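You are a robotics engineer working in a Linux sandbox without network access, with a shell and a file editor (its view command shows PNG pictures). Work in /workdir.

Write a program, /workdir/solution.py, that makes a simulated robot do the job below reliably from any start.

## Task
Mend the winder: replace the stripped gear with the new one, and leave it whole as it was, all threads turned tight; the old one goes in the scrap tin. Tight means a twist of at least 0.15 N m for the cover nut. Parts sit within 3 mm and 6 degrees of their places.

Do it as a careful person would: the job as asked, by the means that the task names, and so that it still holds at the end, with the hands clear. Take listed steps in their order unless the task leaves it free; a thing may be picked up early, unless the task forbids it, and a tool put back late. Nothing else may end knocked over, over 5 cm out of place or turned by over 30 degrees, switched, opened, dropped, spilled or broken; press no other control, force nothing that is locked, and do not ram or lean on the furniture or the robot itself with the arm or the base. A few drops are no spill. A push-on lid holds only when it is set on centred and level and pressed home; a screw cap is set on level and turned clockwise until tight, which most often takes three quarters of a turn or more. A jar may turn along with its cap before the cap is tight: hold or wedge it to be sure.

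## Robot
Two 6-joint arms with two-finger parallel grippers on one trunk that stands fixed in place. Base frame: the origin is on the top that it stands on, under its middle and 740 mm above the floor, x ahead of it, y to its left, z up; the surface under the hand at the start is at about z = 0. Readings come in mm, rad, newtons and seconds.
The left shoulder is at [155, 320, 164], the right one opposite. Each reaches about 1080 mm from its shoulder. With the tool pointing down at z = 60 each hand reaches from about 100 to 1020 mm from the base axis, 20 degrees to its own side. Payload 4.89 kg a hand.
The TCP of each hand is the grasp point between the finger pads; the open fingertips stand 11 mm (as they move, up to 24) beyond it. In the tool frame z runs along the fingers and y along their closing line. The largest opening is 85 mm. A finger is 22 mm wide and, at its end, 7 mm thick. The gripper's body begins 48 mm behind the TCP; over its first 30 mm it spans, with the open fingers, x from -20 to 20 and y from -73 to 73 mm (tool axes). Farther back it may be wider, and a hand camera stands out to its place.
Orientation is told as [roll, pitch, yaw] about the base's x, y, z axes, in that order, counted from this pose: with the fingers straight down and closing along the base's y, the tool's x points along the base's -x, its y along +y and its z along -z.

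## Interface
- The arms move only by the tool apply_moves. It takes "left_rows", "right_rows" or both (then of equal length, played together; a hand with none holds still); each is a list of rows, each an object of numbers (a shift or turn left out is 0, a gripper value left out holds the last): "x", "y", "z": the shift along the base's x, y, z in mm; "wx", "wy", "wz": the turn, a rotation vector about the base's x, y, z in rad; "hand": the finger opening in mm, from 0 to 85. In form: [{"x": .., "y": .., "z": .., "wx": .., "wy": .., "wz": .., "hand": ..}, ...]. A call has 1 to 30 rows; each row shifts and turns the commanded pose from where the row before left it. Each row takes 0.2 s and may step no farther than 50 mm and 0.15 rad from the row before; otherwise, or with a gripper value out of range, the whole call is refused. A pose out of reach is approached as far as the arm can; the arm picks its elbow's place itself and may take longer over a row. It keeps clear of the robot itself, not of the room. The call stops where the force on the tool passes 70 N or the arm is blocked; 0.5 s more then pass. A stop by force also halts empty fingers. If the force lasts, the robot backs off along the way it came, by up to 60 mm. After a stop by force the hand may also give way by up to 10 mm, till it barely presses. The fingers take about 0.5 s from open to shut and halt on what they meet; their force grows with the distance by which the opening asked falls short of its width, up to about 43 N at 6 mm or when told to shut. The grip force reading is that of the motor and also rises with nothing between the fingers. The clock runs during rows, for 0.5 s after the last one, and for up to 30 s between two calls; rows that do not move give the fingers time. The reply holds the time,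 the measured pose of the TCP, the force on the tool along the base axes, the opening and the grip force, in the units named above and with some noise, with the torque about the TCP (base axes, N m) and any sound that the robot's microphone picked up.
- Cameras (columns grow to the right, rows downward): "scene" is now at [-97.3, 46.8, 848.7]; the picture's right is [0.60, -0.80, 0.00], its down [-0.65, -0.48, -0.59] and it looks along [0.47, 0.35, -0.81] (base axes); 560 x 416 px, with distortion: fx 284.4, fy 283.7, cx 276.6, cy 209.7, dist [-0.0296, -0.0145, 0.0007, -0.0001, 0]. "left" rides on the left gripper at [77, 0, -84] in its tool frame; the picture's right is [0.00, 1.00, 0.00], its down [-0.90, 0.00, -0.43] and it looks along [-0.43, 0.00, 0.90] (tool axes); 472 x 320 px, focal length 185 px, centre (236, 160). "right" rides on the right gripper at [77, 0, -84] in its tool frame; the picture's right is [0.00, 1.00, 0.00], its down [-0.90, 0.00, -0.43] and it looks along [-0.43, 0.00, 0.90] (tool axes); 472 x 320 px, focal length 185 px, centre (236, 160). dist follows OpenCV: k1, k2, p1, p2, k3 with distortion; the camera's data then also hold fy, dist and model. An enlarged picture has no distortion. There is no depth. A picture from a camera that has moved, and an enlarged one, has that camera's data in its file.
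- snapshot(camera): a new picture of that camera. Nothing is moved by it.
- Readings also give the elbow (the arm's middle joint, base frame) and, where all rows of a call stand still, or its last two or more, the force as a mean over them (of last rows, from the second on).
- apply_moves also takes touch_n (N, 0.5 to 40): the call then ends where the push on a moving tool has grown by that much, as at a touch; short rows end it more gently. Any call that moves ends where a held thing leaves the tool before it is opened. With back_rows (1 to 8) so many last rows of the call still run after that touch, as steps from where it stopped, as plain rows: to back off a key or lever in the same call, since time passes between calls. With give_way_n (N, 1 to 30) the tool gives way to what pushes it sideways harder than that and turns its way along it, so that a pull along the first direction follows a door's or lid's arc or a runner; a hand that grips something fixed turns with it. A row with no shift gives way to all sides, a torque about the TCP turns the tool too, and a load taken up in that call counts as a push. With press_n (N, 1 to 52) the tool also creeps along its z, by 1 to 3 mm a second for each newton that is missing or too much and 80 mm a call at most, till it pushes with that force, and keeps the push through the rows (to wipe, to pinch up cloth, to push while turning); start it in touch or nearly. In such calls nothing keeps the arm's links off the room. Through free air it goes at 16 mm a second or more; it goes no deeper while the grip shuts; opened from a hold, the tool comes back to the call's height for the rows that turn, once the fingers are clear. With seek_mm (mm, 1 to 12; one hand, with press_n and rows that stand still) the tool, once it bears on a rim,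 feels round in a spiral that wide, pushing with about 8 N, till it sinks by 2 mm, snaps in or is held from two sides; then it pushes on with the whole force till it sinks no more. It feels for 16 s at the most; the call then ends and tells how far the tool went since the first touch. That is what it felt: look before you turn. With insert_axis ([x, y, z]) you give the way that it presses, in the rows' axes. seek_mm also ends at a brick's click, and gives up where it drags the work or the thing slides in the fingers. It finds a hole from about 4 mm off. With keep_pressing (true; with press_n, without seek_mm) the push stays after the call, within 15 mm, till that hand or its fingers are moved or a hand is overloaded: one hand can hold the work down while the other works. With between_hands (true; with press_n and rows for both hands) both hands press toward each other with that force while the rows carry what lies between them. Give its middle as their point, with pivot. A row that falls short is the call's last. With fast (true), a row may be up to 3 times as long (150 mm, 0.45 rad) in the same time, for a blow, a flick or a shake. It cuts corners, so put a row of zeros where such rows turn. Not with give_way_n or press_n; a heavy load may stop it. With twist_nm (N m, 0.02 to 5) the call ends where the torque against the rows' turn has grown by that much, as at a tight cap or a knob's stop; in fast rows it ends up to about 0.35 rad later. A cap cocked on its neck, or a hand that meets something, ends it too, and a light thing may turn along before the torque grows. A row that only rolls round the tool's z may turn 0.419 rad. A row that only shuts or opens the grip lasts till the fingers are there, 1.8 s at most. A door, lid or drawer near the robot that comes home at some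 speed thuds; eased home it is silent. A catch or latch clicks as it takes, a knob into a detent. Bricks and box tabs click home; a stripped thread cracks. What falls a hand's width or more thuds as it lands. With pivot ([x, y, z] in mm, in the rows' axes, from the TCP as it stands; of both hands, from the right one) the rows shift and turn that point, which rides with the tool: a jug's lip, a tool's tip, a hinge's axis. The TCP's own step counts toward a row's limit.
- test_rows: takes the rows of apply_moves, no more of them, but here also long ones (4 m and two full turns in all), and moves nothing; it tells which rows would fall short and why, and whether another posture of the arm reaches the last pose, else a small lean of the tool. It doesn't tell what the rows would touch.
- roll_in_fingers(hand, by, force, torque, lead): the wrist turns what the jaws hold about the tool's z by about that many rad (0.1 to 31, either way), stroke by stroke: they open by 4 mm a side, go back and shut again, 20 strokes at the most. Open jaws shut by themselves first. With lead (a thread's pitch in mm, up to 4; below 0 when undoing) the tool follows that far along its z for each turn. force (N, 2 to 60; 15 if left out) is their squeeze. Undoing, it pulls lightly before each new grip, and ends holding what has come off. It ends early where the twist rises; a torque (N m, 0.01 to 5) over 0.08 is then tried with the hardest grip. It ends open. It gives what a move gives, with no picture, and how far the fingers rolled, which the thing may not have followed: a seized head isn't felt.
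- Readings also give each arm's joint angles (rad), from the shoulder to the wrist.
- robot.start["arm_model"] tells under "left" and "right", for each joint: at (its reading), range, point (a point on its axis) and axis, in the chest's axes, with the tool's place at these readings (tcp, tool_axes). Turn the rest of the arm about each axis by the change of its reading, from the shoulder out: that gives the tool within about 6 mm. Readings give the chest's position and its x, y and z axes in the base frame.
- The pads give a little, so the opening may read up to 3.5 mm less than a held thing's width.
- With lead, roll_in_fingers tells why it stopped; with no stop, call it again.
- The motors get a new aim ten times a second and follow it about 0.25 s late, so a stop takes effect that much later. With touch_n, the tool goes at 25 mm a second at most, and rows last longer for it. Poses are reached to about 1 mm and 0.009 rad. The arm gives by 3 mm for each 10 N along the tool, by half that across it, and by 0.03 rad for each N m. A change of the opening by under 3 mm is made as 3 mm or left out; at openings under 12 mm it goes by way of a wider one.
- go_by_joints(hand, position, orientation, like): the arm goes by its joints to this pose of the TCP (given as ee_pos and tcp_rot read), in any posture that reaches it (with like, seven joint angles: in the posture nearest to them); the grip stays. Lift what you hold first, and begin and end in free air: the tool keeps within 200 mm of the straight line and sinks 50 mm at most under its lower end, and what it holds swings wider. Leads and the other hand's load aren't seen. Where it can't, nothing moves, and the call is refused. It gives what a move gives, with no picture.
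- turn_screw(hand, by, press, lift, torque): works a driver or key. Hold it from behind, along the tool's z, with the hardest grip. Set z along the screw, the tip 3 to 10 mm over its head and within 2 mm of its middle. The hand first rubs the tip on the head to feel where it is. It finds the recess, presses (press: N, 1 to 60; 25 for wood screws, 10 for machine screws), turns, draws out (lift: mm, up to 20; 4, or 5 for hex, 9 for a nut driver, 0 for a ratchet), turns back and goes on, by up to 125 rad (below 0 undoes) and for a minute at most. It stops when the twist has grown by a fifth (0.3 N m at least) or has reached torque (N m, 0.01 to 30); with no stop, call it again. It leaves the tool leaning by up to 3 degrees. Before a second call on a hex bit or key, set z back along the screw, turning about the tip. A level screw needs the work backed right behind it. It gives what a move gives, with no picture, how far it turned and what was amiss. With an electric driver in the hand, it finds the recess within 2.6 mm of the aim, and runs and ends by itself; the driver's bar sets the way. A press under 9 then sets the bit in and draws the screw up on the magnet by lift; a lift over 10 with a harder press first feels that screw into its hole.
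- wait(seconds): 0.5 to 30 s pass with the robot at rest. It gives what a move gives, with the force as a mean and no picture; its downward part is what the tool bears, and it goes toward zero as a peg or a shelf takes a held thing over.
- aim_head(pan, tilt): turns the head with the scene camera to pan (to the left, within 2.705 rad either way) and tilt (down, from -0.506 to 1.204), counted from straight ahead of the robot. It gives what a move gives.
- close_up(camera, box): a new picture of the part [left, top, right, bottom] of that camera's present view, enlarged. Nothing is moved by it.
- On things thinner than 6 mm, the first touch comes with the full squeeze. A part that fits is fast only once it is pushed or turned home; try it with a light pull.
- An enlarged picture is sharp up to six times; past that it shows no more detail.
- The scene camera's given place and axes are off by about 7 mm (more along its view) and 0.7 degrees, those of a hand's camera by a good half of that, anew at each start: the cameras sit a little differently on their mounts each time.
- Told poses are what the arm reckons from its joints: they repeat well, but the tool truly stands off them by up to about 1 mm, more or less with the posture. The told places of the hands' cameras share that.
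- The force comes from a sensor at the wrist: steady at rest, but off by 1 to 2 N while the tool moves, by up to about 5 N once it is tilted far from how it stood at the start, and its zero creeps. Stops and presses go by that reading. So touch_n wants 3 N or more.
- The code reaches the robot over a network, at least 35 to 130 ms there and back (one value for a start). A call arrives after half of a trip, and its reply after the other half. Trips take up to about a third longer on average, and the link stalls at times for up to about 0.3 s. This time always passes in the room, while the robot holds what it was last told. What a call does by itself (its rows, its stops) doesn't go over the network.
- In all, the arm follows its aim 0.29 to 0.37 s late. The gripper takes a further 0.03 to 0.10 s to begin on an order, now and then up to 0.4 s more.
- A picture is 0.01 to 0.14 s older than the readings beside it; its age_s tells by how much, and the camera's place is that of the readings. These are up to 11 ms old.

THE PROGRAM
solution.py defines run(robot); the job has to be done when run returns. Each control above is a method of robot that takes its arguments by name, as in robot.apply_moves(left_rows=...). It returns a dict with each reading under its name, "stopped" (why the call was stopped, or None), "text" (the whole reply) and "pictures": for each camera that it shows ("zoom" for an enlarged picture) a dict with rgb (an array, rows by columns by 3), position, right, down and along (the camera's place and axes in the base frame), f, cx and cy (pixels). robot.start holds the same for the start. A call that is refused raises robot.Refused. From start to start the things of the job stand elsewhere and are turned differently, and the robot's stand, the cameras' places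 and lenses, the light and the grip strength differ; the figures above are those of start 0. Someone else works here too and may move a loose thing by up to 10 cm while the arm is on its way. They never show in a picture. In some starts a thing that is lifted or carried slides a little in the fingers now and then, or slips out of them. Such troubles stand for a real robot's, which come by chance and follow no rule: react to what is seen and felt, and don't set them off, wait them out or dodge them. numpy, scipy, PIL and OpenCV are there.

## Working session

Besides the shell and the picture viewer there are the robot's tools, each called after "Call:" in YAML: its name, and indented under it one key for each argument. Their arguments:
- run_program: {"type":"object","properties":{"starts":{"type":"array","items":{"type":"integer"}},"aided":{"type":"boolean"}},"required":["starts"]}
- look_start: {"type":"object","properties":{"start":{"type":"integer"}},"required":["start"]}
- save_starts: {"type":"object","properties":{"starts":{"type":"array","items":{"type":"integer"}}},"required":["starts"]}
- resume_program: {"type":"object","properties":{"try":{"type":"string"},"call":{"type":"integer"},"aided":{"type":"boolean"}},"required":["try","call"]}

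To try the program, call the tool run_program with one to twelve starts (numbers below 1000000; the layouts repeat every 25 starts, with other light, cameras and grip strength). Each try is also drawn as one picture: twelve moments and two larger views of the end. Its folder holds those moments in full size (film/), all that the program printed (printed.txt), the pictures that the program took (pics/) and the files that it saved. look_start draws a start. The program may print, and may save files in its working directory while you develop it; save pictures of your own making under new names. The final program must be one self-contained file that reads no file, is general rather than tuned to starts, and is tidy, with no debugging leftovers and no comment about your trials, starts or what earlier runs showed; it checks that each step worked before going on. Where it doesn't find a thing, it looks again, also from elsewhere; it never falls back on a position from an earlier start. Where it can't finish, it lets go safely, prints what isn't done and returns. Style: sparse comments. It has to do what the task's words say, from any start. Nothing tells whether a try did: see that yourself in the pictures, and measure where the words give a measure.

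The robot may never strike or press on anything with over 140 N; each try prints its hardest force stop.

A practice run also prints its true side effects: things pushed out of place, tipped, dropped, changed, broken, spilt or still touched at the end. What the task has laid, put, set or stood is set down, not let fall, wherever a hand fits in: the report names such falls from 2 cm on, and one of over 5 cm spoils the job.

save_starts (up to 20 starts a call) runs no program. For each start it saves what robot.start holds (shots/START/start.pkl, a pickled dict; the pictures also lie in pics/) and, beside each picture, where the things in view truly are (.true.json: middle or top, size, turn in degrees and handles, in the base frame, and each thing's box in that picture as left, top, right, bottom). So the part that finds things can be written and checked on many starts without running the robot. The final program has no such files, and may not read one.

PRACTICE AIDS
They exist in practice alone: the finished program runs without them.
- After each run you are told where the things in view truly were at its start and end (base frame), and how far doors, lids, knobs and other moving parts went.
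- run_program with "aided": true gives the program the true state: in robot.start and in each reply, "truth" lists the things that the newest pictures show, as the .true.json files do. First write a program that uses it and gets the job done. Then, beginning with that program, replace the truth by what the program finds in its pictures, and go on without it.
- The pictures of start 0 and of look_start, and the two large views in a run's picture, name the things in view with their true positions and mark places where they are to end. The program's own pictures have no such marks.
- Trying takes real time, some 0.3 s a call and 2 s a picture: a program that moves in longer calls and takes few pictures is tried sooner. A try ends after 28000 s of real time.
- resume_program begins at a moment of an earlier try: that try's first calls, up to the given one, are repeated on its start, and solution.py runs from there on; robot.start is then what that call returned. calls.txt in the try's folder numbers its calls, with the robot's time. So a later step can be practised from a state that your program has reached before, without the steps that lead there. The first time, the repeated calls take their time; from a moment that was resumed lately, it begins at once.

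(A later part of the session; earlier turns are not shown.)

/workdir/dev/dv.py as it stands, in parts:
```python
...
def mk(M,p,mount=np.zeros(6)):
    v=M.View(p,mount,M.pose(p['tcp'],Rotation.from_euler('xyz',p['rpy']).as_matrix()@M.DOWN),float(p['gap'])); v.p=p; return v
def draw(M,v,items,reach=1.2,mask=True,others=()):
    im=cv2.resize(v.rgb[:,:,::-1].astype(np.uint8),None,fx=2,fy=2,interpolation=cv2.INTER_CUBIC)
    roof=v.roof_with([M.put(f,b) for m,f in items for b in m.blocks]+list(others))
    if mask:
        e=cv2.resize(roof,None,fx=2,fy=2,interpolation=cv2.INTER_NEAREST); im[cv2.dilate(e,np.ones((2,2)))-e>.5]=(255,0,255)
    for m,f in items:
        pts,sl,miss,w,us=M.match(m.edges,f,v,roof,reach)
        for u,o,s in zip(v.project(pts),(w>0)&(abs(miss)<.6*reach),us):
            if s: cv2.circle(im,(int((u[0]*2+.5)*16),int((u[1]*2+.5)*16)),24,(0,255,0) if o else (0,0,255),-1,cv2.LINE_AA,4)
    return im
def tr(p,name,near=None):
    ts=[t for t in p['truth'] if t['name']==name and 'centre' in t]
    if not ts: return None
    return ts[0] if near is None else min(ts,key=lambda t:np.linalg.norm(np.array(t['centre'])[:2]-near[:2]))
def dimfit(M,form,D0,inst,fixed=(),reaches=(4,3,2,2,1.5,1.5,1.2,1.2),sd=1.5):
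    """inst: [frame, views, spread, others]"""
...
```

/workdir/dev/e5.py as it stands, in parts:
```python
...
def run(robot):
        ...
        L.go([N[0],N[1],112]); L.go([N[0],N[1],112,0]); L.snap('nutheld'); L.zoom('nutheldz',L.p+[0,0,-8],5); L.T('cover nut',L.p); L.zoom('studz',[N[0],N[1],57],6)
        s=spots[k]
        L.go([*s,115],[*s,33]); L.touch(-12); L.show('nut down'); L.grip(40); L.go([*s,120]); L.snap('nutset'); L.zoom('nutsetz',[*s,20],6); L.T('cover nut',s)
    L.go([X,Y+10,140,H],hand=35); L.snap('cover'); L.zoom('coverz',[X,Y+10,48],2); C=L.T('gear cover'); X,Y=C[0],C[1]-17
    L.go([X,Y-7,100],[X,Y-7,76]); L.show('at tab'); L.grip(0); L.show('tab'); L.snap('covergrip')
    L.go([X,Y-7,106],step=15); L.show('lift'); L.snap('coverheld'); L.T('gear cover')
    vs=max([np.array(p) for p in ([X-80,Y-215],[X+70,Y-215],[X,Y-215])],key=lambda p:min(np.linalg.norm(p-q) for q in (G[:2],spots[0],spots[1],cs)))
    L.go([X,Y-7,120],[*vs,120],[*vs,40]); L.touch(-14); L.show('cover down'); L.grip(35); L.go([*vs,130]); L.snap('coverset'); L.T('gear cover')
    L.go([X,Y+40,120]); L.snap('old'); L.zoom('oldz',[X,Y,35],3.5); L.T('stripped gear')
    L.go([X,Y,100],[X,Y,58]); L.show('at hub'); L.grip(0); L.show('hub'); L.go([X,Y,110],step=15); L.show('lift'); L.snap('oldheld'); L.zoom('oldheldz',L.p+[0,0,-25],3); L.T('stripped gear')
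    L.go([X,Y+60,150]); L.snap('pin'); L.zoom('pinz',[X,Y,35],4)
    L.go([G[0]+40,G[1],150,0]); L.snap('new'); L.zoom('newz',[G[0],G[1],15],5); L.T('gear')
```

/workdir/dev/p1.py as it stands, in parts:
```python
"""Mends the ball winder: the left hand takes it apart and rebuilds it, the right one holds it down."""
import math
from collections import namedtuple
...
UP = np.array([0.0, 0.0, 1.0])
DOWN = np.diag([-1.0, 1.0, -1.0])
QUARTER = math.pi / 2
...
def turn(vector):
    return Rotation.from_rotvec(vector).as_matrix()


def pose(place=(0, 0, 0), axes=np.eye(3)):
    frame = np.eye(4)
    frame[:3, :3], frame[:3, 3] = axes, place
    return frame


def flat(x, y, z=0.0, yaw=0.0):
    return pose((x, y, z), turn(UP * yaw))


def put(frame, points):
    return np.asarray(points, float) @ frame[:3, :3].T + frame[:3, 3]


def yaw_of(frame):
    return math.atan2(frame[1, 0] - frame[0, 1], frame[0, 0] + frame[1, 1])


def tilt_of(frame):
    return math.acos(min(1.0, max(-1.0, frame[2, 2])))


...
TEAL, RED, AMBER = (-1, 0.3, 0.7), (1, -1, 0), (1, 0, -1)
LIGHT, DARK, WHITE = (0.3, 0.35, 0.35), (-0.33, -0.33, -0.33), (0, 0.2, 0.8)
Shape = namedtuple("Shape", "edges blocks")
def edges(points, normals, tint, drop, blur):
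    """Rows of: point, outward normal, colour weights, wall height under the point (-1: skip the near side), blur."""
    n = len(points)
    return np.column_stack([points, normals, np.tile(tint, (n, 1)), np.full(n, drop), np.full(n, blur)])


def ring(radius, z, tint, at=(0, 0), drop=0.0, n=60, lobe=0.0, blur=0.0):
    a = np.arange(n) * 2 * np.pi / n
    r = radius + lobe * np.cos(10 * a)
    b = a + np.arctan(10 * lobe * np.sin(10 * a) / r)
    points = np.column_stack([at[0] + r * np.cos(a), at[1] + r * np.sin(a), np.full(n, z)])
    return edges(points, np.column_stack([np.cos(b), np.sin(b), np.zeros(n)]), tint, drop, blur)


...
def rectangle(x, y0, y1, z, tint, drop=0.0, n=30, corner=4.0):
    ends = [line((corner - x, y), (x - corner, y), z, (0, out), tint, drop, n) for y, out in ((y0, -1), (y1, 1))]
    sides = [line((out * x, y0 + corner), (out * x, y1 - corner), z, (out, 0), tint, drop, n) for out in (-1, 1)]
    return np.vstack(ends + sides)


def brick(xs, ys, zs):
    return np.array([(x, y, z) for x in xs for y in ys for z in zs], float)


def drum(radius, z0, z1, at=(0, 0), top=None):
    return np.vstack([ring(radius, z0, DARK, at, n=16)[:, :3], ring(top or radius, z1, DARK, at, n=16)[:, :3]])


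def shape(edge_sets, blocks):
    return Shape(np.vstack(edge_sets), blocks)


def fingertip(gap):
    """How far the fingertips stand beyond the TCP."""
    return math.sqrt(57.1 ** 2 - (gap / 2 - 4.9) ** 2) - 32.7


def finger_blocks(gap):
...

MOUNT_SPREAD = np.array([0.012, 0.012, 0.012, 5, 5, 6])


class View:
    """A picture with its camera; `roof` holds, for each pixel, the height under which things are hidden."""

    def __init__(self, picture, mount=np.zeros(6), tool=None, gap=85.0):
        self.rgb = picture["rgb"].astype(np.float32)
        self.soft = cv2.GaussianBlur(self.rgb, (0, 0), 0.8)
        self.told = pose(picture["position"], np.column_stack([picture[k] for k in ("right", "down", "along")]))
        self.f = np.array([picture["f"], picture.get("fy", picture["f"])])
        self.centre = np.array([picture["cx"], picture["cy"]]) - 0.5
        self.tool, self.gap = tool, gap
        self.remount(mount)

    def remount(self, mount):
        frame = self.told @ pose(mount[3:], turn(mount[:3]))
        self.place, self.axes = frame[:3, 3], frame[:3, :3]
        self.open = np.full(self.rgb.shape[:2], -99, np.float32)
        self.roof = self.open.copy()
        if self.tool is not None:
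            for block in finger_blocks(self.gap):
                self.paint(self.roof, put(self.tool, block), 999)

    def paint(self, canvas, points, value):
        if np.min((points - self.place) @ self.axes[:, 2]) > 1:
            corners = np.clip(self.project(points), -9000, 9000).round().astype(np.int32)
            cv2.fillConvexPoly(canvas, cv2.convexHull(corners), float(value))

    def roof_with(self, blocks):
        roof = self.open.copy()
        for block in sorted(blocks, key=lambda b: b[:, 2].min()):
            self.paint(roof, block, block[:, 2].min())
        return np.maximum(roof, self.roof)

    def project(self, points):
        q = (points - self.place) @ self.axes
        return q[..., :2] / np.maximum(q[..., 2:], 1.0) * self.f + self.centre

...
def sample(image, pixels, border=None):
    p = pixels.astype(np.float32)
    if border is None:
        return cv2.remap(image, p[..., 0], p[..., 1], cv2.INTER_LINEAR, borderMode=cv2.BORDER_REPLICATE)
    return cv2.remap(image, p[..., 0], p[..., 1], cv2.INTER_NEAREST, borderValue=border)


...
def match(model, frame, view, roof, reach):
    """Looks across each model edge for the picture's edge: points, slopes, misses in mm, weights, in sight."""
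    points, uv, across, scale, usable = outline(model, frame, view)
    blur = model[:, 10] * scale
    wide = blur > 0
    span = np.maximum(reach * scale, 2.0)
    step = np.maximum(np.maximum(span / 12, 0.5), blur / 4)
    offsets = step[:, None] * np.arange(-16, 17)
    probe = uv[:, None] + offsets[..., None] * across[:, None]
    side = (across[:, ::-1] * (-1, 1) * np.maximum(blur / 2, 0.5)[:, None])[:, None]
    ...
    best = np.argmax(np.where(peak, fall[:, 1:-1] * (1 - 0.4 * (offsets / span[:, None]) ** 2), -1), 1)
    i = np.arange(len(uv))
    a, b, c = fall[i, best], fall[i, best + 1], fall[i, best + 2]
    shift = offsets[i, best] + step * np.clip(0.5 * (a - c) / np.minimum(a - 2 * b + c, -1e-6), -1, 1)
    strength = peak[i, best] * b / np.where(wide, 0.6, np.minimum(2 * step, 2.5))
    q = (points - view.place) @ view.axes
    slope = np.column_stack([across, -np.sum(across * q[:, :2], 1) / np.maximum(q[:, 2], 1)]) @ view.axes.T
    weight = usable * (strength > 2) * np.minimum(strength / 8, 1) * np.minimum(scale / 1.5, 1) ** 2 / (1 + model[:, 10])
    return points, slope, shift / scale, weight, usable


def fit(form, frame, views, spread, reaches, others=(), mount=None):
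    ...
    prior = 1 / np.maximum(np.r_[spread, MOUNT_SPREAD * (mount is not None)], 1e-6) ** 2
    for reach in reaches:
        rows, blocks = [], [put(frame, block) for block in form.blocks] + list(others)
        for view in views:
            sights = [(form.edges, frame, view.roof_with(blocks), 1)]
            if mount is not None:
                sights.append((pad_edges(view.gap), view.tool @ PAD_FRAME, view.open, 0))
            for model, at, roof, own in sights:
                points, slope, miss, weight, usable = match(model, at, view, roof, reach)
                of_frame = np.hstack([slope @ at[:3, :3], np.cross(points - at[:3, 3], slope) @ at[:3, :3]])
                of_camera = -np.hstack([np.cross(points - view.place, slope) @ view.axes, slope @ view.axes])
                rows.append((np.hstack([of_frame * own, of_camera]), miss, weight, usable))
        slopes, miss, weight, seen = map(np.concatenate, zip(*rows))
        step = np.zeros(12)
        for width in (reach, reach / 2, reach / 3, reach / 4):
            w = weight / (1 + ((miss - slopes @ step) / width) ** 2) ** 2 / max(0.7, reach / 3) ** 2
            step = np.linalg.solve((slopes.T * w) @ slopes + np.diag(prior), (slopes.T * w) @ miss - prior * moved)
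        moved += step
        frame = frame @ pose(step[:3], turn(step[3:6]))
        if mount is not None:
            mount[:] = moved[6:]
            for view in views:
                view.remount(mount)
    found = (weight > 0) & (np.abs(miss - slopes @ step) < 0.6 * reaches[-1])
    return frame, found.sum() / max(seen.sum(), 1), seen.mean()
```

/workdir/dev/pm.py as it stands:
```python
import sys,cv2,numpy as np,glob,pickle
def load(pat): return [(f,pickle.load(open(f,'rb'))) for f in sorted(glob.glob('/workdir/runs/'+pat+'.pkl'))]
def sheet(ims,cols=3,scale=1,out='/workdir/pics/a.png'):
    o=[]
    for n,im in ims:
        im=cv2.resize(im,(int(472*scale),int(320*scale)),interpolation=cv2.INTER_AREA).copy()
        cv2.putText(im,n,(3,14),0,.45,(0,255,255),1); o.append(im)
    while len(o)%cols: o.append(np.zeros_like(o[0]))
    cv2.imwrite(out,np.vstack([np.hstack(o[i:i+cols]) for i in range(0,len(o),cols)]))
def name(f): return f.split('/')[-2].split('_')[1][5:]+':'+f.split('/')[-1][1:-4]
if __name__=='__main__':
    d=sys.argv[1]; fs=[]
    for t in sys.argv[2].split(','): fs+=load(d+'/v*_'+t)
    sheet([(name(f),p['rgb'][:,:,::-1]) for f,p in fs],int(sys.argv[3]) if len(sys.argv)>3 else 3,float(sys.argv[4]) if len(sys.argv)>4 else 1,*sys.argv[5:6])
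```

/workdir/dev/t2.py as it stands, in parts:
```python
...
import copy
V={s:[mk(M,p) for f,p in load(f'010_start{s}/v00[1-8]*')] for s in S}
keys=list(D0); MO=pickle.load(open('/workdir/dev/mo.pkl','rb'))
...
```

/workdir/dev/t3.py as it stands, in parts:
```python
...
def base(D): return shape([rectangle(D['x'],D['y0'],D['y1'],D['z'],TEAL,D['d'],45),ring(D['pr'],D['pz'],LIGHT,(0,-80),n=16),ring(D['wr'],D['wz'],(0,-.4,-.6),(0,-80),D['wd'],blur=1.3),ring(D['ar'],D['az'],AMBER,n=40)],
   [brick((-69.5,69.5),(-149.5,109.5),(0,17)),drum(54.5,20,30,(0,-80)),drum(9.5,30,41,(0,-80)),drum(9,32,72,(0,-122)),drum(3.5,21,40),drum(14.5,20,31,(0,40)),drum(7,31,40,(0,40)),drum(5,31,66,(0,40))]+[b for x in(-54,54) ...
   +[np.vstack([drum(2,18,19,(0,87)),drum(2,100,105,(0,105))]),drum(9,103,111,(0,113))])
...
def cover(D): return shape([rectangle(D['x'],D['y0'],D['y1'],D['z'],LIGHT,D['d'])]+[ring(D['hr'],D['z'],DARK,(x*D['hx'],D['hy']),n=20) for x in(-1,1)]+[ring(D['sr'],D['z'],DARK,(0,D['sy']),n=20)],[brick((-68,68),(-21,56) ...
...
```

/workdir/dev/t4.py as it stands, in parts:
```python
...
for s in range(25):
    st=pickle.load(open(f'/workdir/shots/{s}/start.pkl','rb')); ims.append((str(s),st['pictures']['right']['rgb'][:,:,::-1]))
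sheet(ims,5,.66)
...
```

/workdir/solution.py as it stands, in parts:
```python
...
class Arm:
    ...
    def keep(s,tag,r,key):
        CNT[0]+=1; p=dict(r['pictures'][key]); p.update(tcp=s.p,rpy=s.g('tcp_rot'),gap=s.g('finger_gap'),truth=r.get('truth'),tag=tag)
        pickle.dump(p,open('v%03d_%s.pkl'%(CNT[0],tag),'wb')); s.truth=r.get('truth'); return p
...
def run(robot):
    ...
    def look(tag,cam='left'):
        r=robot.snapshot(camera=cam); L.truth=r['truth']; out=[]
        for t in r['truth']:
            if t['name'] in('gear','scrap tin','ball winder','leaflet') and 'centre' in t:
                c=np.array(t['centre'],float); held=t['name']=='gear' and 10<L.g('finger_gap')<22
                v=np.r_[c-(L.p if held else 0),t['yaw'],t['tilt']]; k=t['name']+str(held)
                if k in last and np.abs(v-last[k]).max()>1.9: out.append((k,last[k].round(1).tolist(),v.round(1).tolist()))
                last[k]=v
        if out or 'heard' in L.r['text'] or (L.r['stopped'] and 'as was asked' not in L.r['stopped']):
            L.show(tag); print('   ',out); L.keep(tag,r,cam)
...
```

```bash
cd /workdir
cat > dev/t5.py <<'E'
from dv import *; import p1 as M; from p1 import *
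S={0:(310,250),1:(310,200),2:(260,250),4:(310,200)}; MO=pickle.load(open('/workdir/dev/mo2.pkl','rb'))
def vs(s,*tags): return [mk(M,p,MO[s]) for t in tags for f,p in load(f'010_start{s}/v*_{t}')]
ims=[]
def near_only(e): e=e.copy(); e[:,9]=0; return e
def nut(D): return shape([ring(D['r'],D['z'],DARK,drop=D['d'],n=80,lobe=D['l']),ring(D['tr'],D['tz'],DARK,n=80,lobe=D['tl'])],[drum(13.3,0,20)])
inst=[]
for s in (0,1,4):
    for v in vs(s,'nutheldz'):
        t=tr(v.p,'cover nut',v.tool[:3,3]); c=v.tool[:3,3]
        inst.append([flat(c[0],c[1],t['centre'][2]-10,np.radians(t['yaw']+90)),[v],[2,1,.5,0,0,.1],[]]); print(np.array(t['centre'])-c)
D=dimfit(M,nut,dict(r=13.3,z=17.7,d=17,l=.46,tr=11.3,tz=20,tl=.4),inst,fixed=('r','l','tz'),reaches=(2,1.5,1,1,.8,.8)); print(np.array([np.r_[i[0][:3,3]-i[1][0].tool[:3,3],yaw_of(i[0])] for i in inst]))
for i in (0,1,2,3,4,5): ims.append(('',draw(M,inst[i][1][0],[(nut(D),inst[i][0])],.8)))
def core(D): return shape([ring(D['r'],D['z'],RED,drop=D['d']),ring(D['tr'],D['tz'],RED,drop=-1)],[drum(28,0,5),drum(18,6,76,top=14.5)])
inst=[]
for s in S:
    v=vs(s,'coreheldz')[0]; c=v.tool[:3,3]; inst.append([flat(c[0],c[1],c[2]-52),[v],[3,3,3,0,0,0],[]])
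D=dimfit(M,core,dict(r=27.7,z=4.2,d=3,tr=14.9,tz=73),inst,fixed=('r','z','d','tr','tz')); print(np.array([np.r_[i[0][:3,3]-i[1][0].tool[:3,3],yaw_of(i[0])] for i in inst]))
for i in (0,1,2): ims.append(('',draw(M,inst[i][1][0],[(core(D),inst[i][0])],.8)))
sheet(ims,3,1.1)
E
python3 dev/t5.py
```

```text
[ -0.6   0.1 -19.2]
[ -0.7  -0.4 -18.2]
[  0.3   0.  -17.5]
[  0.1  -0.1 -18. ]
[  0.4  -0.3 -18. ]
[ -0.2  -0.1 -17.5]
{'r': 13.3, 'z': 17.92, 'd': 16.57, 'l': 0.46, 'tr': 11.42, 'tz': 20.0, 'tl': 0.48} med 0.04 found 0.77
[[  0.1   -0.22 -29.11   0.27]
 [ -0.76  -0.1  -28.29   0.32]
 [ -0.09   0.17 -27.59   0.34]
 [ -0.21   0.46 -28.05   0.33]
 [ -0.18  -0.23 -28.01   0.38]
 [  0.16  -0.44 -27.42   0.41]]
{'r': 27.7, 'z': 4.2, 'd': 3.0, 'tr': 14.9, 'tz': 73.0} med 0.19 found 0.72
[[  0.28  -1.2  -50.96  -0.  ]
 [  0.5   -0.35 -50.08   0.  ]
 [  0.63  -0.71 -49.24  -0.  ]
 [  0.27  -1.65 -52.05  -0.  ]]
```

View /workdir/pics/a.png

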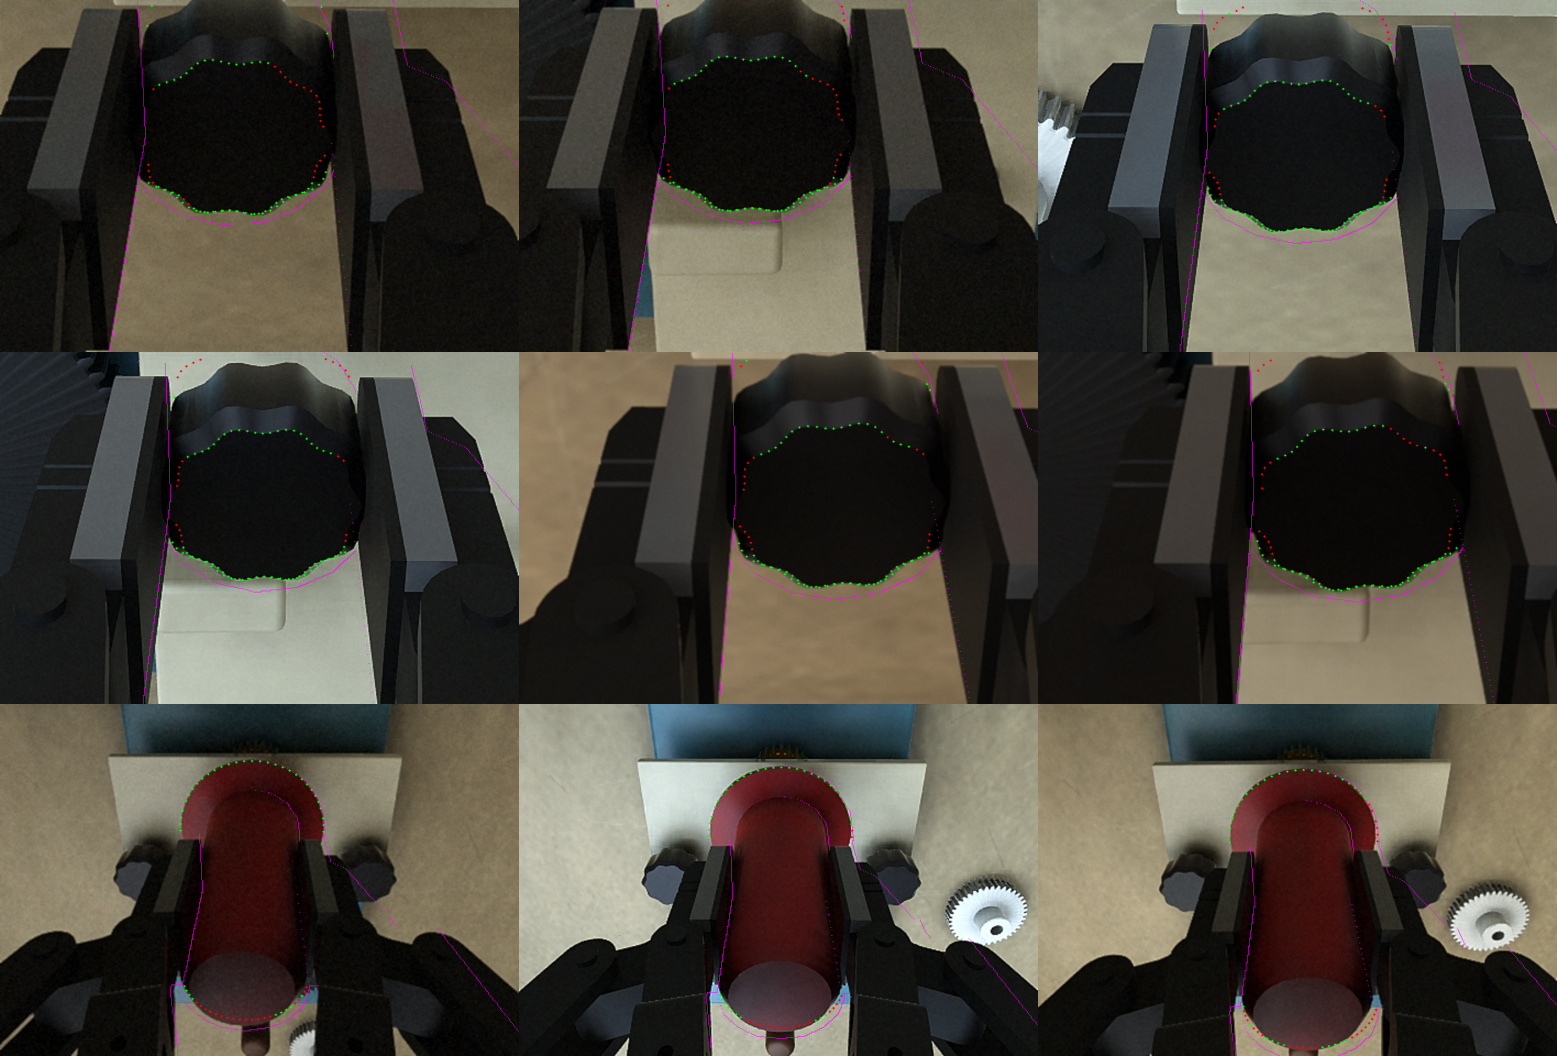

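```bash
cd /workdir; cat > dev/p2.py <<'E'


def search(form, view, level, centre, radius, turning, others=(), count=3):
    """Upright frames at this height around `centre` where the picture has the most of the shape's edges."""
    size = np.linalg.norm(form.edges[:, :2], axis=1).max()
    cell = min(4.0, max(1.2, size / 22, radius / 130))
    n, pad = int(radius / cell), int(size / cell) + 2
    steps = np.arange(-n - pad, n + pad + 1) * cell
    grid = np.stack(np.meshgrid(centre[0] + steps, centre[1] + steps, indexing="ij"), -1)
    model = form.edges[::max(1, len(form.edges) // 90)]
    layers, layer_of = np.unique(model[:, [2, 6, 7, 8]], axis=0, return_inverse=True)
    roof, slopes = view.roof_with(others), []
    px = cell * view.f[0] / max(np.linalg.norm(view.place - (*centre[:2], level)), 50)
    image = cv2.GaussianBlur(view.rgb, (0, 0), max(0.4, px / 2))
    for z, *tint in layers:
        uv = view.project(np.dstack([grid, np.full(grid.shape[:2], level + z)]))
        plan = cv2.GaussianBlur(sample(image, uv) @ np.float32(tint), (0, 0), 1.0)
        shown = cv2.erode((sample(roof, uv, 999) < level + z - 1).astype(np.uint8), np.ones((5, 5)))
        slope = np.array(np.gradient(plan))
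        slopes.append(-slope * shown / (np.hypot(*slope) + 4))
    best, best_yaw = np.full((2 * n + 1,) * 2, -1.0, np.float32), np.zeros((2 * n + 1,) * 2)
    for yaw in np.arange(0, 2 * np.pi, 2.5 * cell / size) if turning else (0.0,):
        axes, score = turn(UP * yaw)[:2, :2], np.zeros_like(best)
        cells = np.round(model[:, :2] @ axes.T / cell).astype(int) + pad
        for (i, j), (nx, ny), layer in zip(cells, np.float32(model[:, 3:5] @ axes.T), layer_of.ravel()):
            window = slopes[layer][:, i:i + 2 * n + 1, j:j + 2 * n + 1]
            score += window[0] * nx + window[1] * ny
        best_yaw[score > best] = yaw
        best = np.maximum(best, score)
    found = []
    for _ in range(count):
        i, j = np.unravel_index(np.argmax(best), best.shape)
        if best[i, j] < 0.15 * len(model):
            break
        found.append(flat(*grid[i + pad, j + pad], level, best_yaw[i, j]))
        cv2.circle(best, (int(j), int(i)), int(15 / cell), -1.0, -1)
    return found


# The parts; each has its origin at the middle of its underside, the winder and the cover on the gear's axis

PITCH, STUD_X = 1.25, 54.0
WINDER = shape(
    [rectangle(69.2, -149.2, 108.7, 16.3, TEAL, 16, 45), ring(55.8, 28.2, (0, -0.4, -0.6), (0, -80), 10, blur=1.3),
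     ring(2.8, 40.7, LIGHT, (0, -80), n=16), ring(8, 19.6, AMBER, n=40)],
    [brick((-69.5, 69.5), (-149.5, 109.5), (0, 17)), drum(55, 20, 30, (0, -80)), drum(9.5, 30, 40, (0, -80)),
     drum(9, 32, 72, (0, -122)), drum(3.3, 21, 40), drum(15, 20, 31, (0, 40)), drum(5, 31, 66, (0, 40)),
     np.vstack([drum(2, 18, 19, (0, 95)), drum(2, 100, 105, (0, 105))]), drum(9, 103, 111, (0, 113))]
    + [block for x in (-STUD_X, STUD_X) for block in (drum(8, 18, 43, (x, 0)), drum(4, 43, 57, (x, 0)))])
COVER = shape(
    [rectangle(67.8, -21.05, 55.75, 5, LIGHT), ring(4.6, 5, DARK, (-STUD_X, 0), n=20), ring(4.6, 5, DARK, (STUD_X, 0), n=20)],
    [brick((-68, 68), (-21, 56), (0, 5)), brick((-6, 6), (-18, 5), (5, 23))])
NUT = shape([ring(13.3, 17.8, DARK, n=80, lobe=0.46)], [drum(13.5, 0, 19)])
HELD_NUT = shape([ring(13.3, 17.8, DARK, drop=-1, n=80, lobe=0.46), ring(11.4, 20, DARK, n=80, lobe=0.46)], NUT.blocks)
CORE = shape([ring(27.7, 4.2, RED, drop=3), ring(14.9, 74.5, RED, drop=-1, n=30)], [drum(28, 0, 5), drum(18.5, 6, 76, top=14.5)])
NEW_GEAR, OLD_GEAR = (
    shape([ring(24.9, 10.2, tint, drop=10, blur=1.8), ring(4.1, 22, DARK, n=30)], [drum(25, 0, 10), drum(9.4, 11.5, 22)])
    for tint in (WHITE, AMBER))
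TIN = shape(
    [rectangle(58.7, -47.5, 47.5, 23.5, DARK, 8, corner=14)],
    [brick((-58, 58), (-48, 48), (0, 4))] + [brick((s * 53, s * 59), (-48, 48), (0, 24)) for s in (-1, 1)]
    + [brick((-58, 58), (s * 43, s * 49), (0, 24)) for s in (-1, 1)])


def skin(blocks, spacing=6.0):
    """Points all over the surface of convex blocks."""
    points = []
    for block in blocks:
        for corners in block[ConvexHull(block).simplices]:
            n = math.ceil(np.linalg.norm(corners - np.roll(corners, 1, 0), axis=1).max() / spacing * 1.5)
            points.append(np.array([(i, j, n - i - j) for i in range(n + 1) for j in range(n + 1 - i)]) @ corners / n)
    points = np.vstack(points)
    return points[np.unique(np.round(points / spacing), axis=0, return_index=True)[1]]


class Part:
    """A thing, where it is (`local`, in the frame of what it is `on`), its seat on the winder and how it is gripped."""

    def __init__(self, name, form, seat=None, width=0.0, pinch=(0, 0, 0), entry=0.0, round_=True, held_form=None):
        self.name, self.form, self.held_form, self.round = name, form, held_form or form, round_
        self.seat, self.width, self.pinch, self.entry = seat, width, np.array(pinch, float), entry
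        self.points = skin(form.blocks, 5.0)
        self.height = self.points[:, 2].max()
        self.radius = np.linalg.norm(self.points[:, :2], axis=1).max()
        self.on, self.local = None, None

    @property
    def frame(self):
        return self.local if self.on is None else self.on.frame @ self.local

    def place(self, frame, on=None):
        self.on, self.local = on, frame if on is None else np.linalg.inv(on.frame) @ frame

    @property
    def blocks(self):
        frame = self.frame
        return [put(frame, block) for block in self.form.blocks]


def joined(base, parts):
    """One shape of a base and the parts on their seats."""
    sets = [base.edges] + [part.form.edges + np.r_[part.seat[:3, 3], np.zeros(8)] for part in parts]
    return shape(sets, base.blocks + [put(part.seat, block) for part in parts for block in part.form.blocks])


class Table:
    """Where the table was seen bare, and points on everything unknown that stands on it."""

    CELL = 5.0

    def __init__(self, views, known, centre, foot):
        steps = np.arange(-520, 521, self.CELL)
        self.corner = centre + steps[0]
        grid = np.stack(np.meshgrid(centre[0] + steps, centre[1] + steps, 0.0, indexing="ij"), -1)[:, :, 0]
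        bare, taken = np.zeros((2, *grid.shape[:2]), bool)
        for view in views:
            ratio = np.log((view.soft + 4) / (TABLE_COLOUR + 4))
            like = (np.ptp(ratio, axis=2) < 0.14) & (ratio.mean(2) > -0.65) & (ratio.mean(2) < 0.3)
            like = cv2.medianBlur(like.astype(np.uint8), 3)
            uv = view.project(grid)
            shown = sample(cv2.dilate(view.roof_with(known), np.ones((9, 9))), uv, 999) < -9
            shown &= np.linalg.norm(grid[..., :2] - view.place[:2], axis=2) < 1.8 * view.place[2]
            bare |= shown & (sample(like, uv, 0) > 0)
            taken |= shown & (sample(like, uv, 0) == 0)
        self.room = cv2.distanceTransform(bare.astype(np.uint8), cv2.DIST_L2, 5) * self.CELL
        taken &= ~bare & (np.linalg.norm(grid[..., :2] - foot, axis=2) > 290) & (grid[..., 0] > foot[0] + 60)
        taken = cv2.morphologyEx(taken.astype(np.uint8), cv2.MORPH_OPEN, np.ones((5, 5)))
        grid[..., 2] = np.minimum(cv2.distanceTransform(taken, cv2.DIST_L2, 5) * self.CELL * 3, 275)
        self.points = grid[taken > 0]

    def room_at(self, xy):
        cell = np.clip(np.round((xy - self.corner) / self.CELL).astype(int), 0, len(self.room) - 1)
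        return self.room[cell[..., 0], cell[..., 1]]
E
python3 - <<'E'
s=open('/workdir/dev/p1.py').read()
s=s.replace('''MOUNT_SPREAD = np.array([0.012, 0.012, 0.012, 5, 5, 6])
''','''MOUNT_SPREAD = np.array([0.012, 0.012, 0.012, 5, 5, 6])
TABLE_COLOUR = np.float32([150, 140, 115])
''')
s=s.replace('''    def __init__(self, picture, mount=np.zeros(6), tool=None, gap=85.0):
        self.rgb = picture["rgb"].astype(np.float32)
''','''    def __init__(self, picture, mount, tool, gap, gain=1.0):
        self.rgb = picture["rgb"] * np.float32(gain)
''')
s=s.replace('''        if self.tool is not None:
            for block in finger_blocks(self.gap):
                self.paint(self.roof, put(self.tool, block), 999)
''','''        for block in finger_blocks(self.gap):
            self.paint(self.roof, put(self.tool, block), 999)
''')
open('/workdir/dev/p1.py','w').write(s)
E
cat > dev/p3.py <<'E'


# The arms; a hand's frame is upright when its fingers point down, with the camera on its -x side

FLIP = pose(axes=DOWN)
STILL = {"z": 0.0}


class Snag(Exception):
    """A step did not work out."""


class Slip(Snag):
    """The held part left the fingers."""


def raised(frame, by):
    return pose(frame[:3, 3] + UP * by, frame[:3, :3])


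def lean_of(frame):
    axis = np.cross(UP, frame[:3, 2])
    return axis * tilt_of(frame) / max(np.linalg.norm(axis), 1e-9)


def wrapped(angle):
    return (angle + math.pi) % (2 * math.pi) - math.pi


def apart(a, b):
    return np.linalg.norm(a[:3, 3] - b[:3, 3])


def row(a, b):
    spin = Rotation.from_matrix(b[:3, :3] @ a[:3, :3].T).as_rotvec()
    return dict(zip(("x", "y", "z", "wx", "wy", "wz"), map(float, np.r_[b[:3, 3] - a[:3, 3], spin])))


def rows_along(frames):
    return [row(a, b) for a, b in zip(frames, frames[1:])]


@functools.lru_cache(maxsize=None)
def hand_points(gap):
    body = [drum(42, -150, -75), drum(50, -290, -150), brick((30, 98), (-23, 23), (-125, -74))]
    return np.vstack([skin(finger_blocks(gap), 7.0), skin(body, 13.0)]) @ DOWN


class Arm:
    def __init__(self, robot, side):
        self.robot, self.side, self.reply = robot, side, robot.start
        model = robot.start["arm_model"][side]
        self.foot = np.add(robot.start["chest position"], model["point"][0])[:2]
        self.offset = np.dot(np.subtract(model["tcp"], model["point"][0]), model["axis"][1])
        self.wrist_limit = model["range"][-1][1] - 0.12
        self.aim, self.load = self.frame, None

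    def read(self, key):
        return np.array(self.reply[f"{self.side}_{key}"], float)

    @property
    def frame(self):
        return pose(self.read("ee_pos"), Rotation.from_euler("xyz", self.read("tcp_rot")).as_matrix())

    @property
    def gap(self):
        return float(self.read("finger_gap"))

    @property
    def wrist(self):
        return self.read("joint angles")[-1]

    def wrist_at(self, frame):
        """The wrist's reading at this pose, give or take whole turns."""
        def swing(at):
            x, y = at[:2, 3] - self.foot
            return math.atan2(y, x) - math.asin(np.clip(self.offset / math.hypot(x, y), -1, 1))
        return wrapped(self.wrist + yaw_of(frame) - yaw_of(self.frame) - swing(frame) + swing(self.frame))

    def between(self, a, b, step=48.0, angle=0.145):
        """Poses after a up to b, turning the way round that the wrist allows."""
        spin = wrapped(yaw_of(b) - yaw_of(a))
        spin += 2 * math.pi * round((self.wrist_at(b) - self.wrist_at(a) - spin) / (2 * math.pi))
        lean, bend = lean_of(a), lean_of(b) - lean_of(a)
        n = max(1, math.ceil(apart(a, b) / step), math.ceil((abs(spin) + np.linalg.norm(bend)) / angle))
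        return [pose(a[:3, 3] + t * (b - a)[:3, 3], turn(lean + t * bend) @ turn(UP * (yaw_of(a) + t * spin)))
                for t in np.arange(1, n + 1) / n]

    def path(self, stops, step=48.0, angle=0.145):
        frames = [self.aim]
        for stop in stops:
            if not np.allclose(stop, frames[-1], atol=1e-4):
                frames += self.between(frames[-1], stop, step, angle)
        return frames

    def can_reach(self, stops):
        rows = rows_along(self.path(stops, 150.0, 0.6))
        if any(abs(self.wrist_at(stop)) > self.wrist_limit + 0.04 for stop in stops) or len(rows) > 30:
            return False
        try:
            return "every row is in reach" in self.robot.test_rows(**{self.side + "_rows": rows or [STILL]})["text"]
        except self.robot.Refused:
            return False

    def play(self, rows, free=True, **options):
        """Plays rows; tells whether they were stopped. `free` says that the hand touches nothing fixed."""
        for first in range(0, len(rows), 30):
            chunk = rows[first:first + 30]
            if self.follow(self.robot.apply_moves(**{self.side + "_rows": chunk}, **options), chunk, free):
                return True
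        return False

    def follow(self, reply, rows, free):
        """Keeps track of the commanded pose, which the rows count from."""
        self.reply = reply
        for r in rows:
            shift, spin = [r.get(k, 0) for k in "xyz"], [r.get(k, 0) for k in ("wx", "wy", "wz")]
            self.aim = pose(self.aim[:3, 3] + shift, turn(spin) @ self.aim[:3, :3])
        error = np.array(list(row(self.aim, self.frame).values()))
        astray = free and (np.linalg.norm(error[:3]) > 3 or np.linalg.norm(error[3:]) > 0.03)
        share = 1.0 if reply["stopped"] or astray else 0.5 if free else 0.0
        self.aim = pose(self.aim[:3, 3] + share * error[:3], turn(share * error[3:]) @ self.aim[:3, :3])
        if self.load and (self.gap < self.load.width - 5 or "left the tool" in (reply["stopped"] or "")):
            raise Slip(f"the {self.load.name} left the fingers")
        return bool(reply["stopped"])

    def move(self, stops, opening=None, step=48.0):
        rows = rows_along(self.path(stops, step)) + [STILL]
        if opening is not None:
            rows[0] = dict(rows[0], hand=opening)
        if self.play(rows) or apart(self.frame, stops[-1]) > 6:
            raise Snag(f"the {self.side} arm did not get where it was sent")

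    def lift(self, by, step=25.0):
        self.move([raised(self.aim, by)], step=step)

    def settle(self, goal):
        """Takes up what is left of the way by the measured pose."""
        for _ in range(4):
            error = row(self.frame, goal)
            if math.hypot(error["x"], error["y"]) < 0.3 and abs(error["z"]) < 2 and abs(error["wz"]) < 0.005:
                return
            if apart(self.frame, goal) > 8 or np.linalg.norm([error[k] for k in ("wx", "wy", "wz")]) > 0.1:
                self.move([goal], step=25.0)
            else:
                self.play([error, STILL])

    def feel(self, rise, force=4.0, free=True):
        """Goes straight up or down till it meets something; tells whether it did."""
        n = math.ceil(abs(rise) / 4)
        return self.play([{"z": rise / n}] * n, free, touch_n=force)

    def grip(self, opening):
        self.play([{"hand": opening}], free=False)
E
sed -i 's/^import math$/import functools\nimport math/' dev/p1.py
```

```text
(no output)
```

```bash
cd /workdir; python3 - <<'E'
s=open('/workdir/dev/p1.py').read()
s=s.replace('''    return points, slope, shift / scale, weight, usable
''','''    return points, slope, shift / scale, weight, usable, scale
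''').replace('''misses in mm, weights, in sight."""''','''misses (mm), weights, in sight, px per mm."""''')
s=s.replace("points, slope, miss, weight, usable = match(","points, slope, miss, weight, usable, scale = match(").replace("miss, weight, usable))","miss, weight, usable, scale))").replace("slopes, miss, weight, seen = map","slopes, miss, weight, seen, scale = map")
s=s.replace("found = (weight > 0) & (np.abs(miss - slopes @ step) < 0.6 * reaches[-1])","found = (weight > 0) & (np.abs(miss - slopes @ step) < np.maximum(0.6 * reaches[-1], 0.6 / scale))")
s=s.replace('''    def paint(self, canvas''','''    @property
    def bare(self):
        """Mask of the pixels that look like the table."""
        ratio = np.log((self.soft + 4) / (TABLE_COLOUR + 4))
        return cv2.medianBlur(((np.ptp(ratio, axis=2) < 0.14) & (np.abs(ratio.mean(2) + 0.18) < 0.47)).astype(np.uint8), 3)

    def paint(self, canvas''')
open('/workdir/dev/p1.py','w').write(s)
s=open('/workdir/dev/p2.py').read()
a=s.index("            ratio = np.log"); b=s.index("            uv = view.project(grid)")
s=s[:a]+s[b:]
s=s.replace('''            bare |= shown & (sample(like, uv, 0) > 0)
            taken |= shown & (sample(like, uv, 0) == 0)
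''','''            like = sample(view.bare, uv, 0) > 0
            bare |= shown & like
            taken |= shown & ~like
''')
s=s.replace("self.on, self.local = None, None","self.on, self.local, self.lost = None, None, False")
open('/workdir/dev/p2.py','w').write(s)
s=open('/workdir/dev/dv.py').read()
s=s.replace("pts,sl,miss,w,us=","pts,sl,miss,w,us,_=")
open('/workdir/dev/dv.py','w').write(s)
E
cat > dev/p4.py <<'E'


# Looking and getting about

SAFE_HEIGHT = 340.0
LOOKOUTS = ((300, 200, 0.0), (340, 0, 0.0), (400, 420, 0.0), (260, 60, QUARTER), (330, 300, -QUARTER))
COARSE, FINE = (8, 6, 4, 3, 2, 1.5), (5, 3, 2, 1.3, 1.2)


class Bench:
    def __init__(self, robot):
        self.robot = robot
        self.hand, self.helper = Arm(robot, "left"), Arm(robot, "right")
        self.mount, self.gain, self.table = np.zeros(6), 1.0, None
        self.camera = View(robot.start["pictures"]["left"], self.mount, self.hand.frame @ FLIP, self.hand.gap)
        self.eye = np.linalg.inv(self.hand.frame) @ self.camera.told
        self.winder, self.tin = Part("winder", WINDER, round_=False), Part("scrap tin", TIN, round_=False)
        self.old = Part("stripped gear", OLD_GEAR, flat(0, 0, 20), 18.8, (0, 0, 13), 20)
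        self.new = Part("new gear", NEW_GEAR, flat(0, 0, 20), 18.8, (0, 0, 13), 20)
        self.cover = Part("cover", COVER, flat(0, 0, 43), 12.0, (0, -7, 9), 23, round_=False)
        self.nuts = [Part("nut", NUT, flat(x, 0, 48), 26.2, (0, 0, 4.5), 9, held_form=HELD_NUT) for x in (STUD_X, -STUD_X)]
        self.core = Part("core", CORE, flat(0, 40, 52), 33.1, (0, 0, 28), 14)
        self.parts = [self.winder, self.tin, self.old, self.new, self.cover, *self.nuts, self.core]

    def known(self, *but):
        return [part for part in self.parts if part.local is not None and not part.lost and part not in but]

    def look(self, part=None):
        """A picture from the left hand, enlarged on the part if one is given."""
        zoom = 1.0
        if part is not None:
            q = put(np.linalg.inv(self.hand.frame @ self.eye) @ part.frame, part.points)
            uv = q[:, :2] / np.maximum(q[:, 2:], 20) * self.camera.f + self.camera.centre
            size = np.array(self.camera.rgb.shape[1::-1], float)
            zoom = min(5.0, *(size / (np.ptp(uv, axis=0) + 34)))
        if zoom < 1.2:
            picture = self.robot.snapshot(camera="left")["pictures"]["left"]
        else:
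            half = size / zoom / 2
            middle = np.clip((uv.min(0) + uv.max(0)) / 2, half + 0.01, size - half - 0.01)
            picture = self.robot.close_up(camera="left", box=[*map(float, np.r_[middle - half, middle + half])])["pictures"]["zoom"]
        return View(picture, self.mount, camera_frame(picture) @ np.linalg.inv(self.eye) @ FLIP, self.hand.gap, self.gain)

    def setting(self, part):
        """The part's shape with what rides on it, and the blocks of everything else."""
        riders = [other for other in self.known() if other.on is part]
        blocks = part.form.blocks + [put(other.local, block) for other in riders for block in other.form.blocks]
        return Shape(part.form.edges, blocks), [block for other in self.known(part, *riders) for block in other.blocks]

    def spread(self, part, depth=0.0, tilt=0.0):
        return [8, 8, depth, tilt, tilt, 0.3 if part in self.nuts or not part.round else 0]

    def sight(self, part, views=None):
        """Looks whether the part is about where it is thought to be, and corrects its place."""
        form, others = self.setting(part)
        frame, share, seen = fit(form, part.frame, views or [self.look(part)], self.spread(part), FINE, others)
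        if share < 0.6 or seen < 0.15:
            return False
        part.place(frame, part.on)
        return True

    def find(self, part, views, centre, radius, form=None):
        """Searches pictures for the part standing on the table."""
        own, others = self.setting(part)
        form, best, best_share = form or own, None, 0.6
        for view in views:
            for start in search(form, view, 0.0, centre, radius, not part.round, others):
                frame, share, seen = fit(form, start, [view], self.spread(part), COARSE, others)
                around = view.project(put(frame, ring(part.radius + 14, 0, DARK)[None, :, :3]))
                open_ = sample(view.roof_with(others), around, 999) < -9
                if share > best_share and seen > 0.35 and open_.any() and sample(view.bare, around, 0)[open_].mean() > 0.45:
                    best, best_share = frame, share
        if best is None:
            return False
        if part.round and part.local is not None:
            best = flat(*best[:3, 3], yaw_of(part.frame))
        part.place(best)
        part.lost = False
        return True

    def gauge(self, arm, opening, skip=None):
        """A function that tells how far the hand and its load are from everything else at a pose."""
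        things = [put(part.frame, part.points) for part in self.known(skip, arm.load)]
        tree = cKDTree(np.vstack([self.table.points, *things]))
        points = hand_points(round(opening))
        if arm.load and arm.load is not skip:
            points = np.vstack([points, put(arm.load.local, arm.load.points)])

        def clearance(frame):
            world = put(frame, points)
            return min(tree.query(world, distance_upper_bound=20)[0].min(), 20, 4 * world[:, 2].min())
        return clearance

    def route(self, arm, goal, opening, then=()):
        """Stops of a low, clear way to the goal from which the arm can go on to `then`; None if there is none."""
        clearance, start = self.gauge(arm, opening), arm.aim
        ends = [(end, clearance(end)) for end in (start, goal)]

        def clear(frames):
            for at in frames:
                need = min(room + np.linalg.norm((at - end)[:2, 3]) / 2 + 30 * np.abs(at - end)[:3, :3].max() for end, room in ends)
                if clearance(at) < min(need, 16) - 2:
                    return False
            return True

        if clear(arm.between(start, goal, 12)) and arm.can_reach([goal, *then]):
            return [goal]
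        middle = (start + goal)[:2, 3] / 2 - arm.foot
        wide = arm.foot + middle * max(1.0, 340 / np.linalg.norm(middle))
        for detour, least in ((False, 0), (True, 0), (True, 170)):
            for z in np.arange(max(start[2, 3], goal[2, 3], least), SAFE_HEIGHT + 80, 12):
                up, over = raised(start, z - start[2, 3]), raised(goal, z - goal[2, 3])
                across = [up] + [pose((*wide, z), end[:3, :3]) for end in (start, goal) if detour] + [over]
                if clear(frame for a, b in zip(across, across[1:]) for frame in arm.between(a, b, 15)):
                    if min(map(clearance, arm.between(over, goal, 10))) > min(4, ends[1][1] - 1) and arm.can_reach([*across, goal, *then]):
                        return [*across, goal]
                    break
        return None

    def approach(self, goals, rise=0.0, opening=None, skip=None, arm=None):
        """Goes to `rise` above the best of the (cost, pose) goals that is clear and in reach; returns that pose."""
        arm = arm or self.hand
        gap = arm.gap if opening is None else opening
        clearance, ranked = self.gauge(arm, gap, skip or arm.load), []
        for cost, goal in goals:
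            room, out = clearance(goal), goal[:2, 3] - arm.foot
            cramped = max(0.0, (250 - np.linalg.norm(out)) / 200 - goal[:2, 2] @ out / np.linalg.norm(out))
            if room > 2 and abs(arm.wrist_at(goal)) < arm.wrist_limit:
                cost += 4 * tilt_of(goal) + 0.15 * abs(arm.wrist_at(goal) - arm.wrist) + max(0, 15 - room) / 3 + 8 * cramped
                ranked.append((cost, goal))
        for _, goal in sorted(ranked, key=lambda option: option[0])[:40]:
            stops = self.route(arm, raised(goal, rise), gap, [goal])
            if stops:
                arm.move(stops, opening)
                return goal
        raise Snag("no clear way was found")

    def look_down_on(self, point, height, yaw):
        """Brings the camera over a point, at this yaw or the nearest that can be had."""
        ahead = 77 - 0.14 * (height + 84 - point[2])
        self.approach([(abs(by) + more / 60, flat(*point[:2], height + more, yaw + by) @ flat(ahead, 0))
                       for by in np.arange(-3, 4) * 0.5 for more in (0, 60, 130)], opening=None if self.hand.load else 85)

    def look_out(self, x, y, yaw):
        self.hand.move([raised(self.hand.aim, max(0, SAFE_HEIGHT - self.hand.aim[2, 3])), flat(x, y, SAFE_HEIGHT, yaw)],
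                       None if self.hand.load else 85)
        return self.look()

    def rest_helper(self):
        aim = self.helper.aim
        self.helper.move([raised(aim, max(0, SAFE_HEIGHT - aim[2, 3])), flat(380, -340, SAFE_HEIGHT)])

    def survey(self):
        """Finds the winder, learns how the camera sits from three views of it, then finds the gear and the tin."""
        fitted = [self.cover, *self.nuts, self.core]
        whole = joined(WINDER, fitted)
        for lookout in LOOKOUTS:
            raw = self.look_out(*lookout).rgb / self.gain
            self.gain = TABLE_COLOUR / np.maximum(np.median(raw[10:170, 90:380].reshape(-1, 3), axis=0), 10)
            views = [self.look()]
            if self.find(self.winder, views, lookout, 300, whole):
                break
        else:
            raise Snag("the winder was not found")
        for part in [self.old, *fitted]:
            part.on, part.local = self.winder, part.seat
        self.map_table(views)
        for yaw in (QUARTER, 0, -QUARTER):
            self.look_down_on(self.cover.frame[:3, 3], 190, yaw)
            views += [self.look(), self.look(self.cover)]
        frame, share, _ = fit(whole, self.winder.frame, views, [20, 20, 0, 0, 0, 0.2], (12, *COARSE, 1.2, 1.2), mount=self.mount)
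        if share < 0.7:
            self.mount[:] = 0
            raise Snag("the views of the winder did not agree")
        self.winder.place(frame)
        for part in (self.new, self.tin):
            if not self.find(part, views[:1], frame[:2, 3], 420):
                self.locate(part)
        self.map_table(views[:1] + views[1::2])

    def map_table(self, views):
        self.table = Table(views, [block for part in self.known() for block in part.blocks], self.winder.frame[:2, 3], self.hand.foot)

    def locate(self, part):
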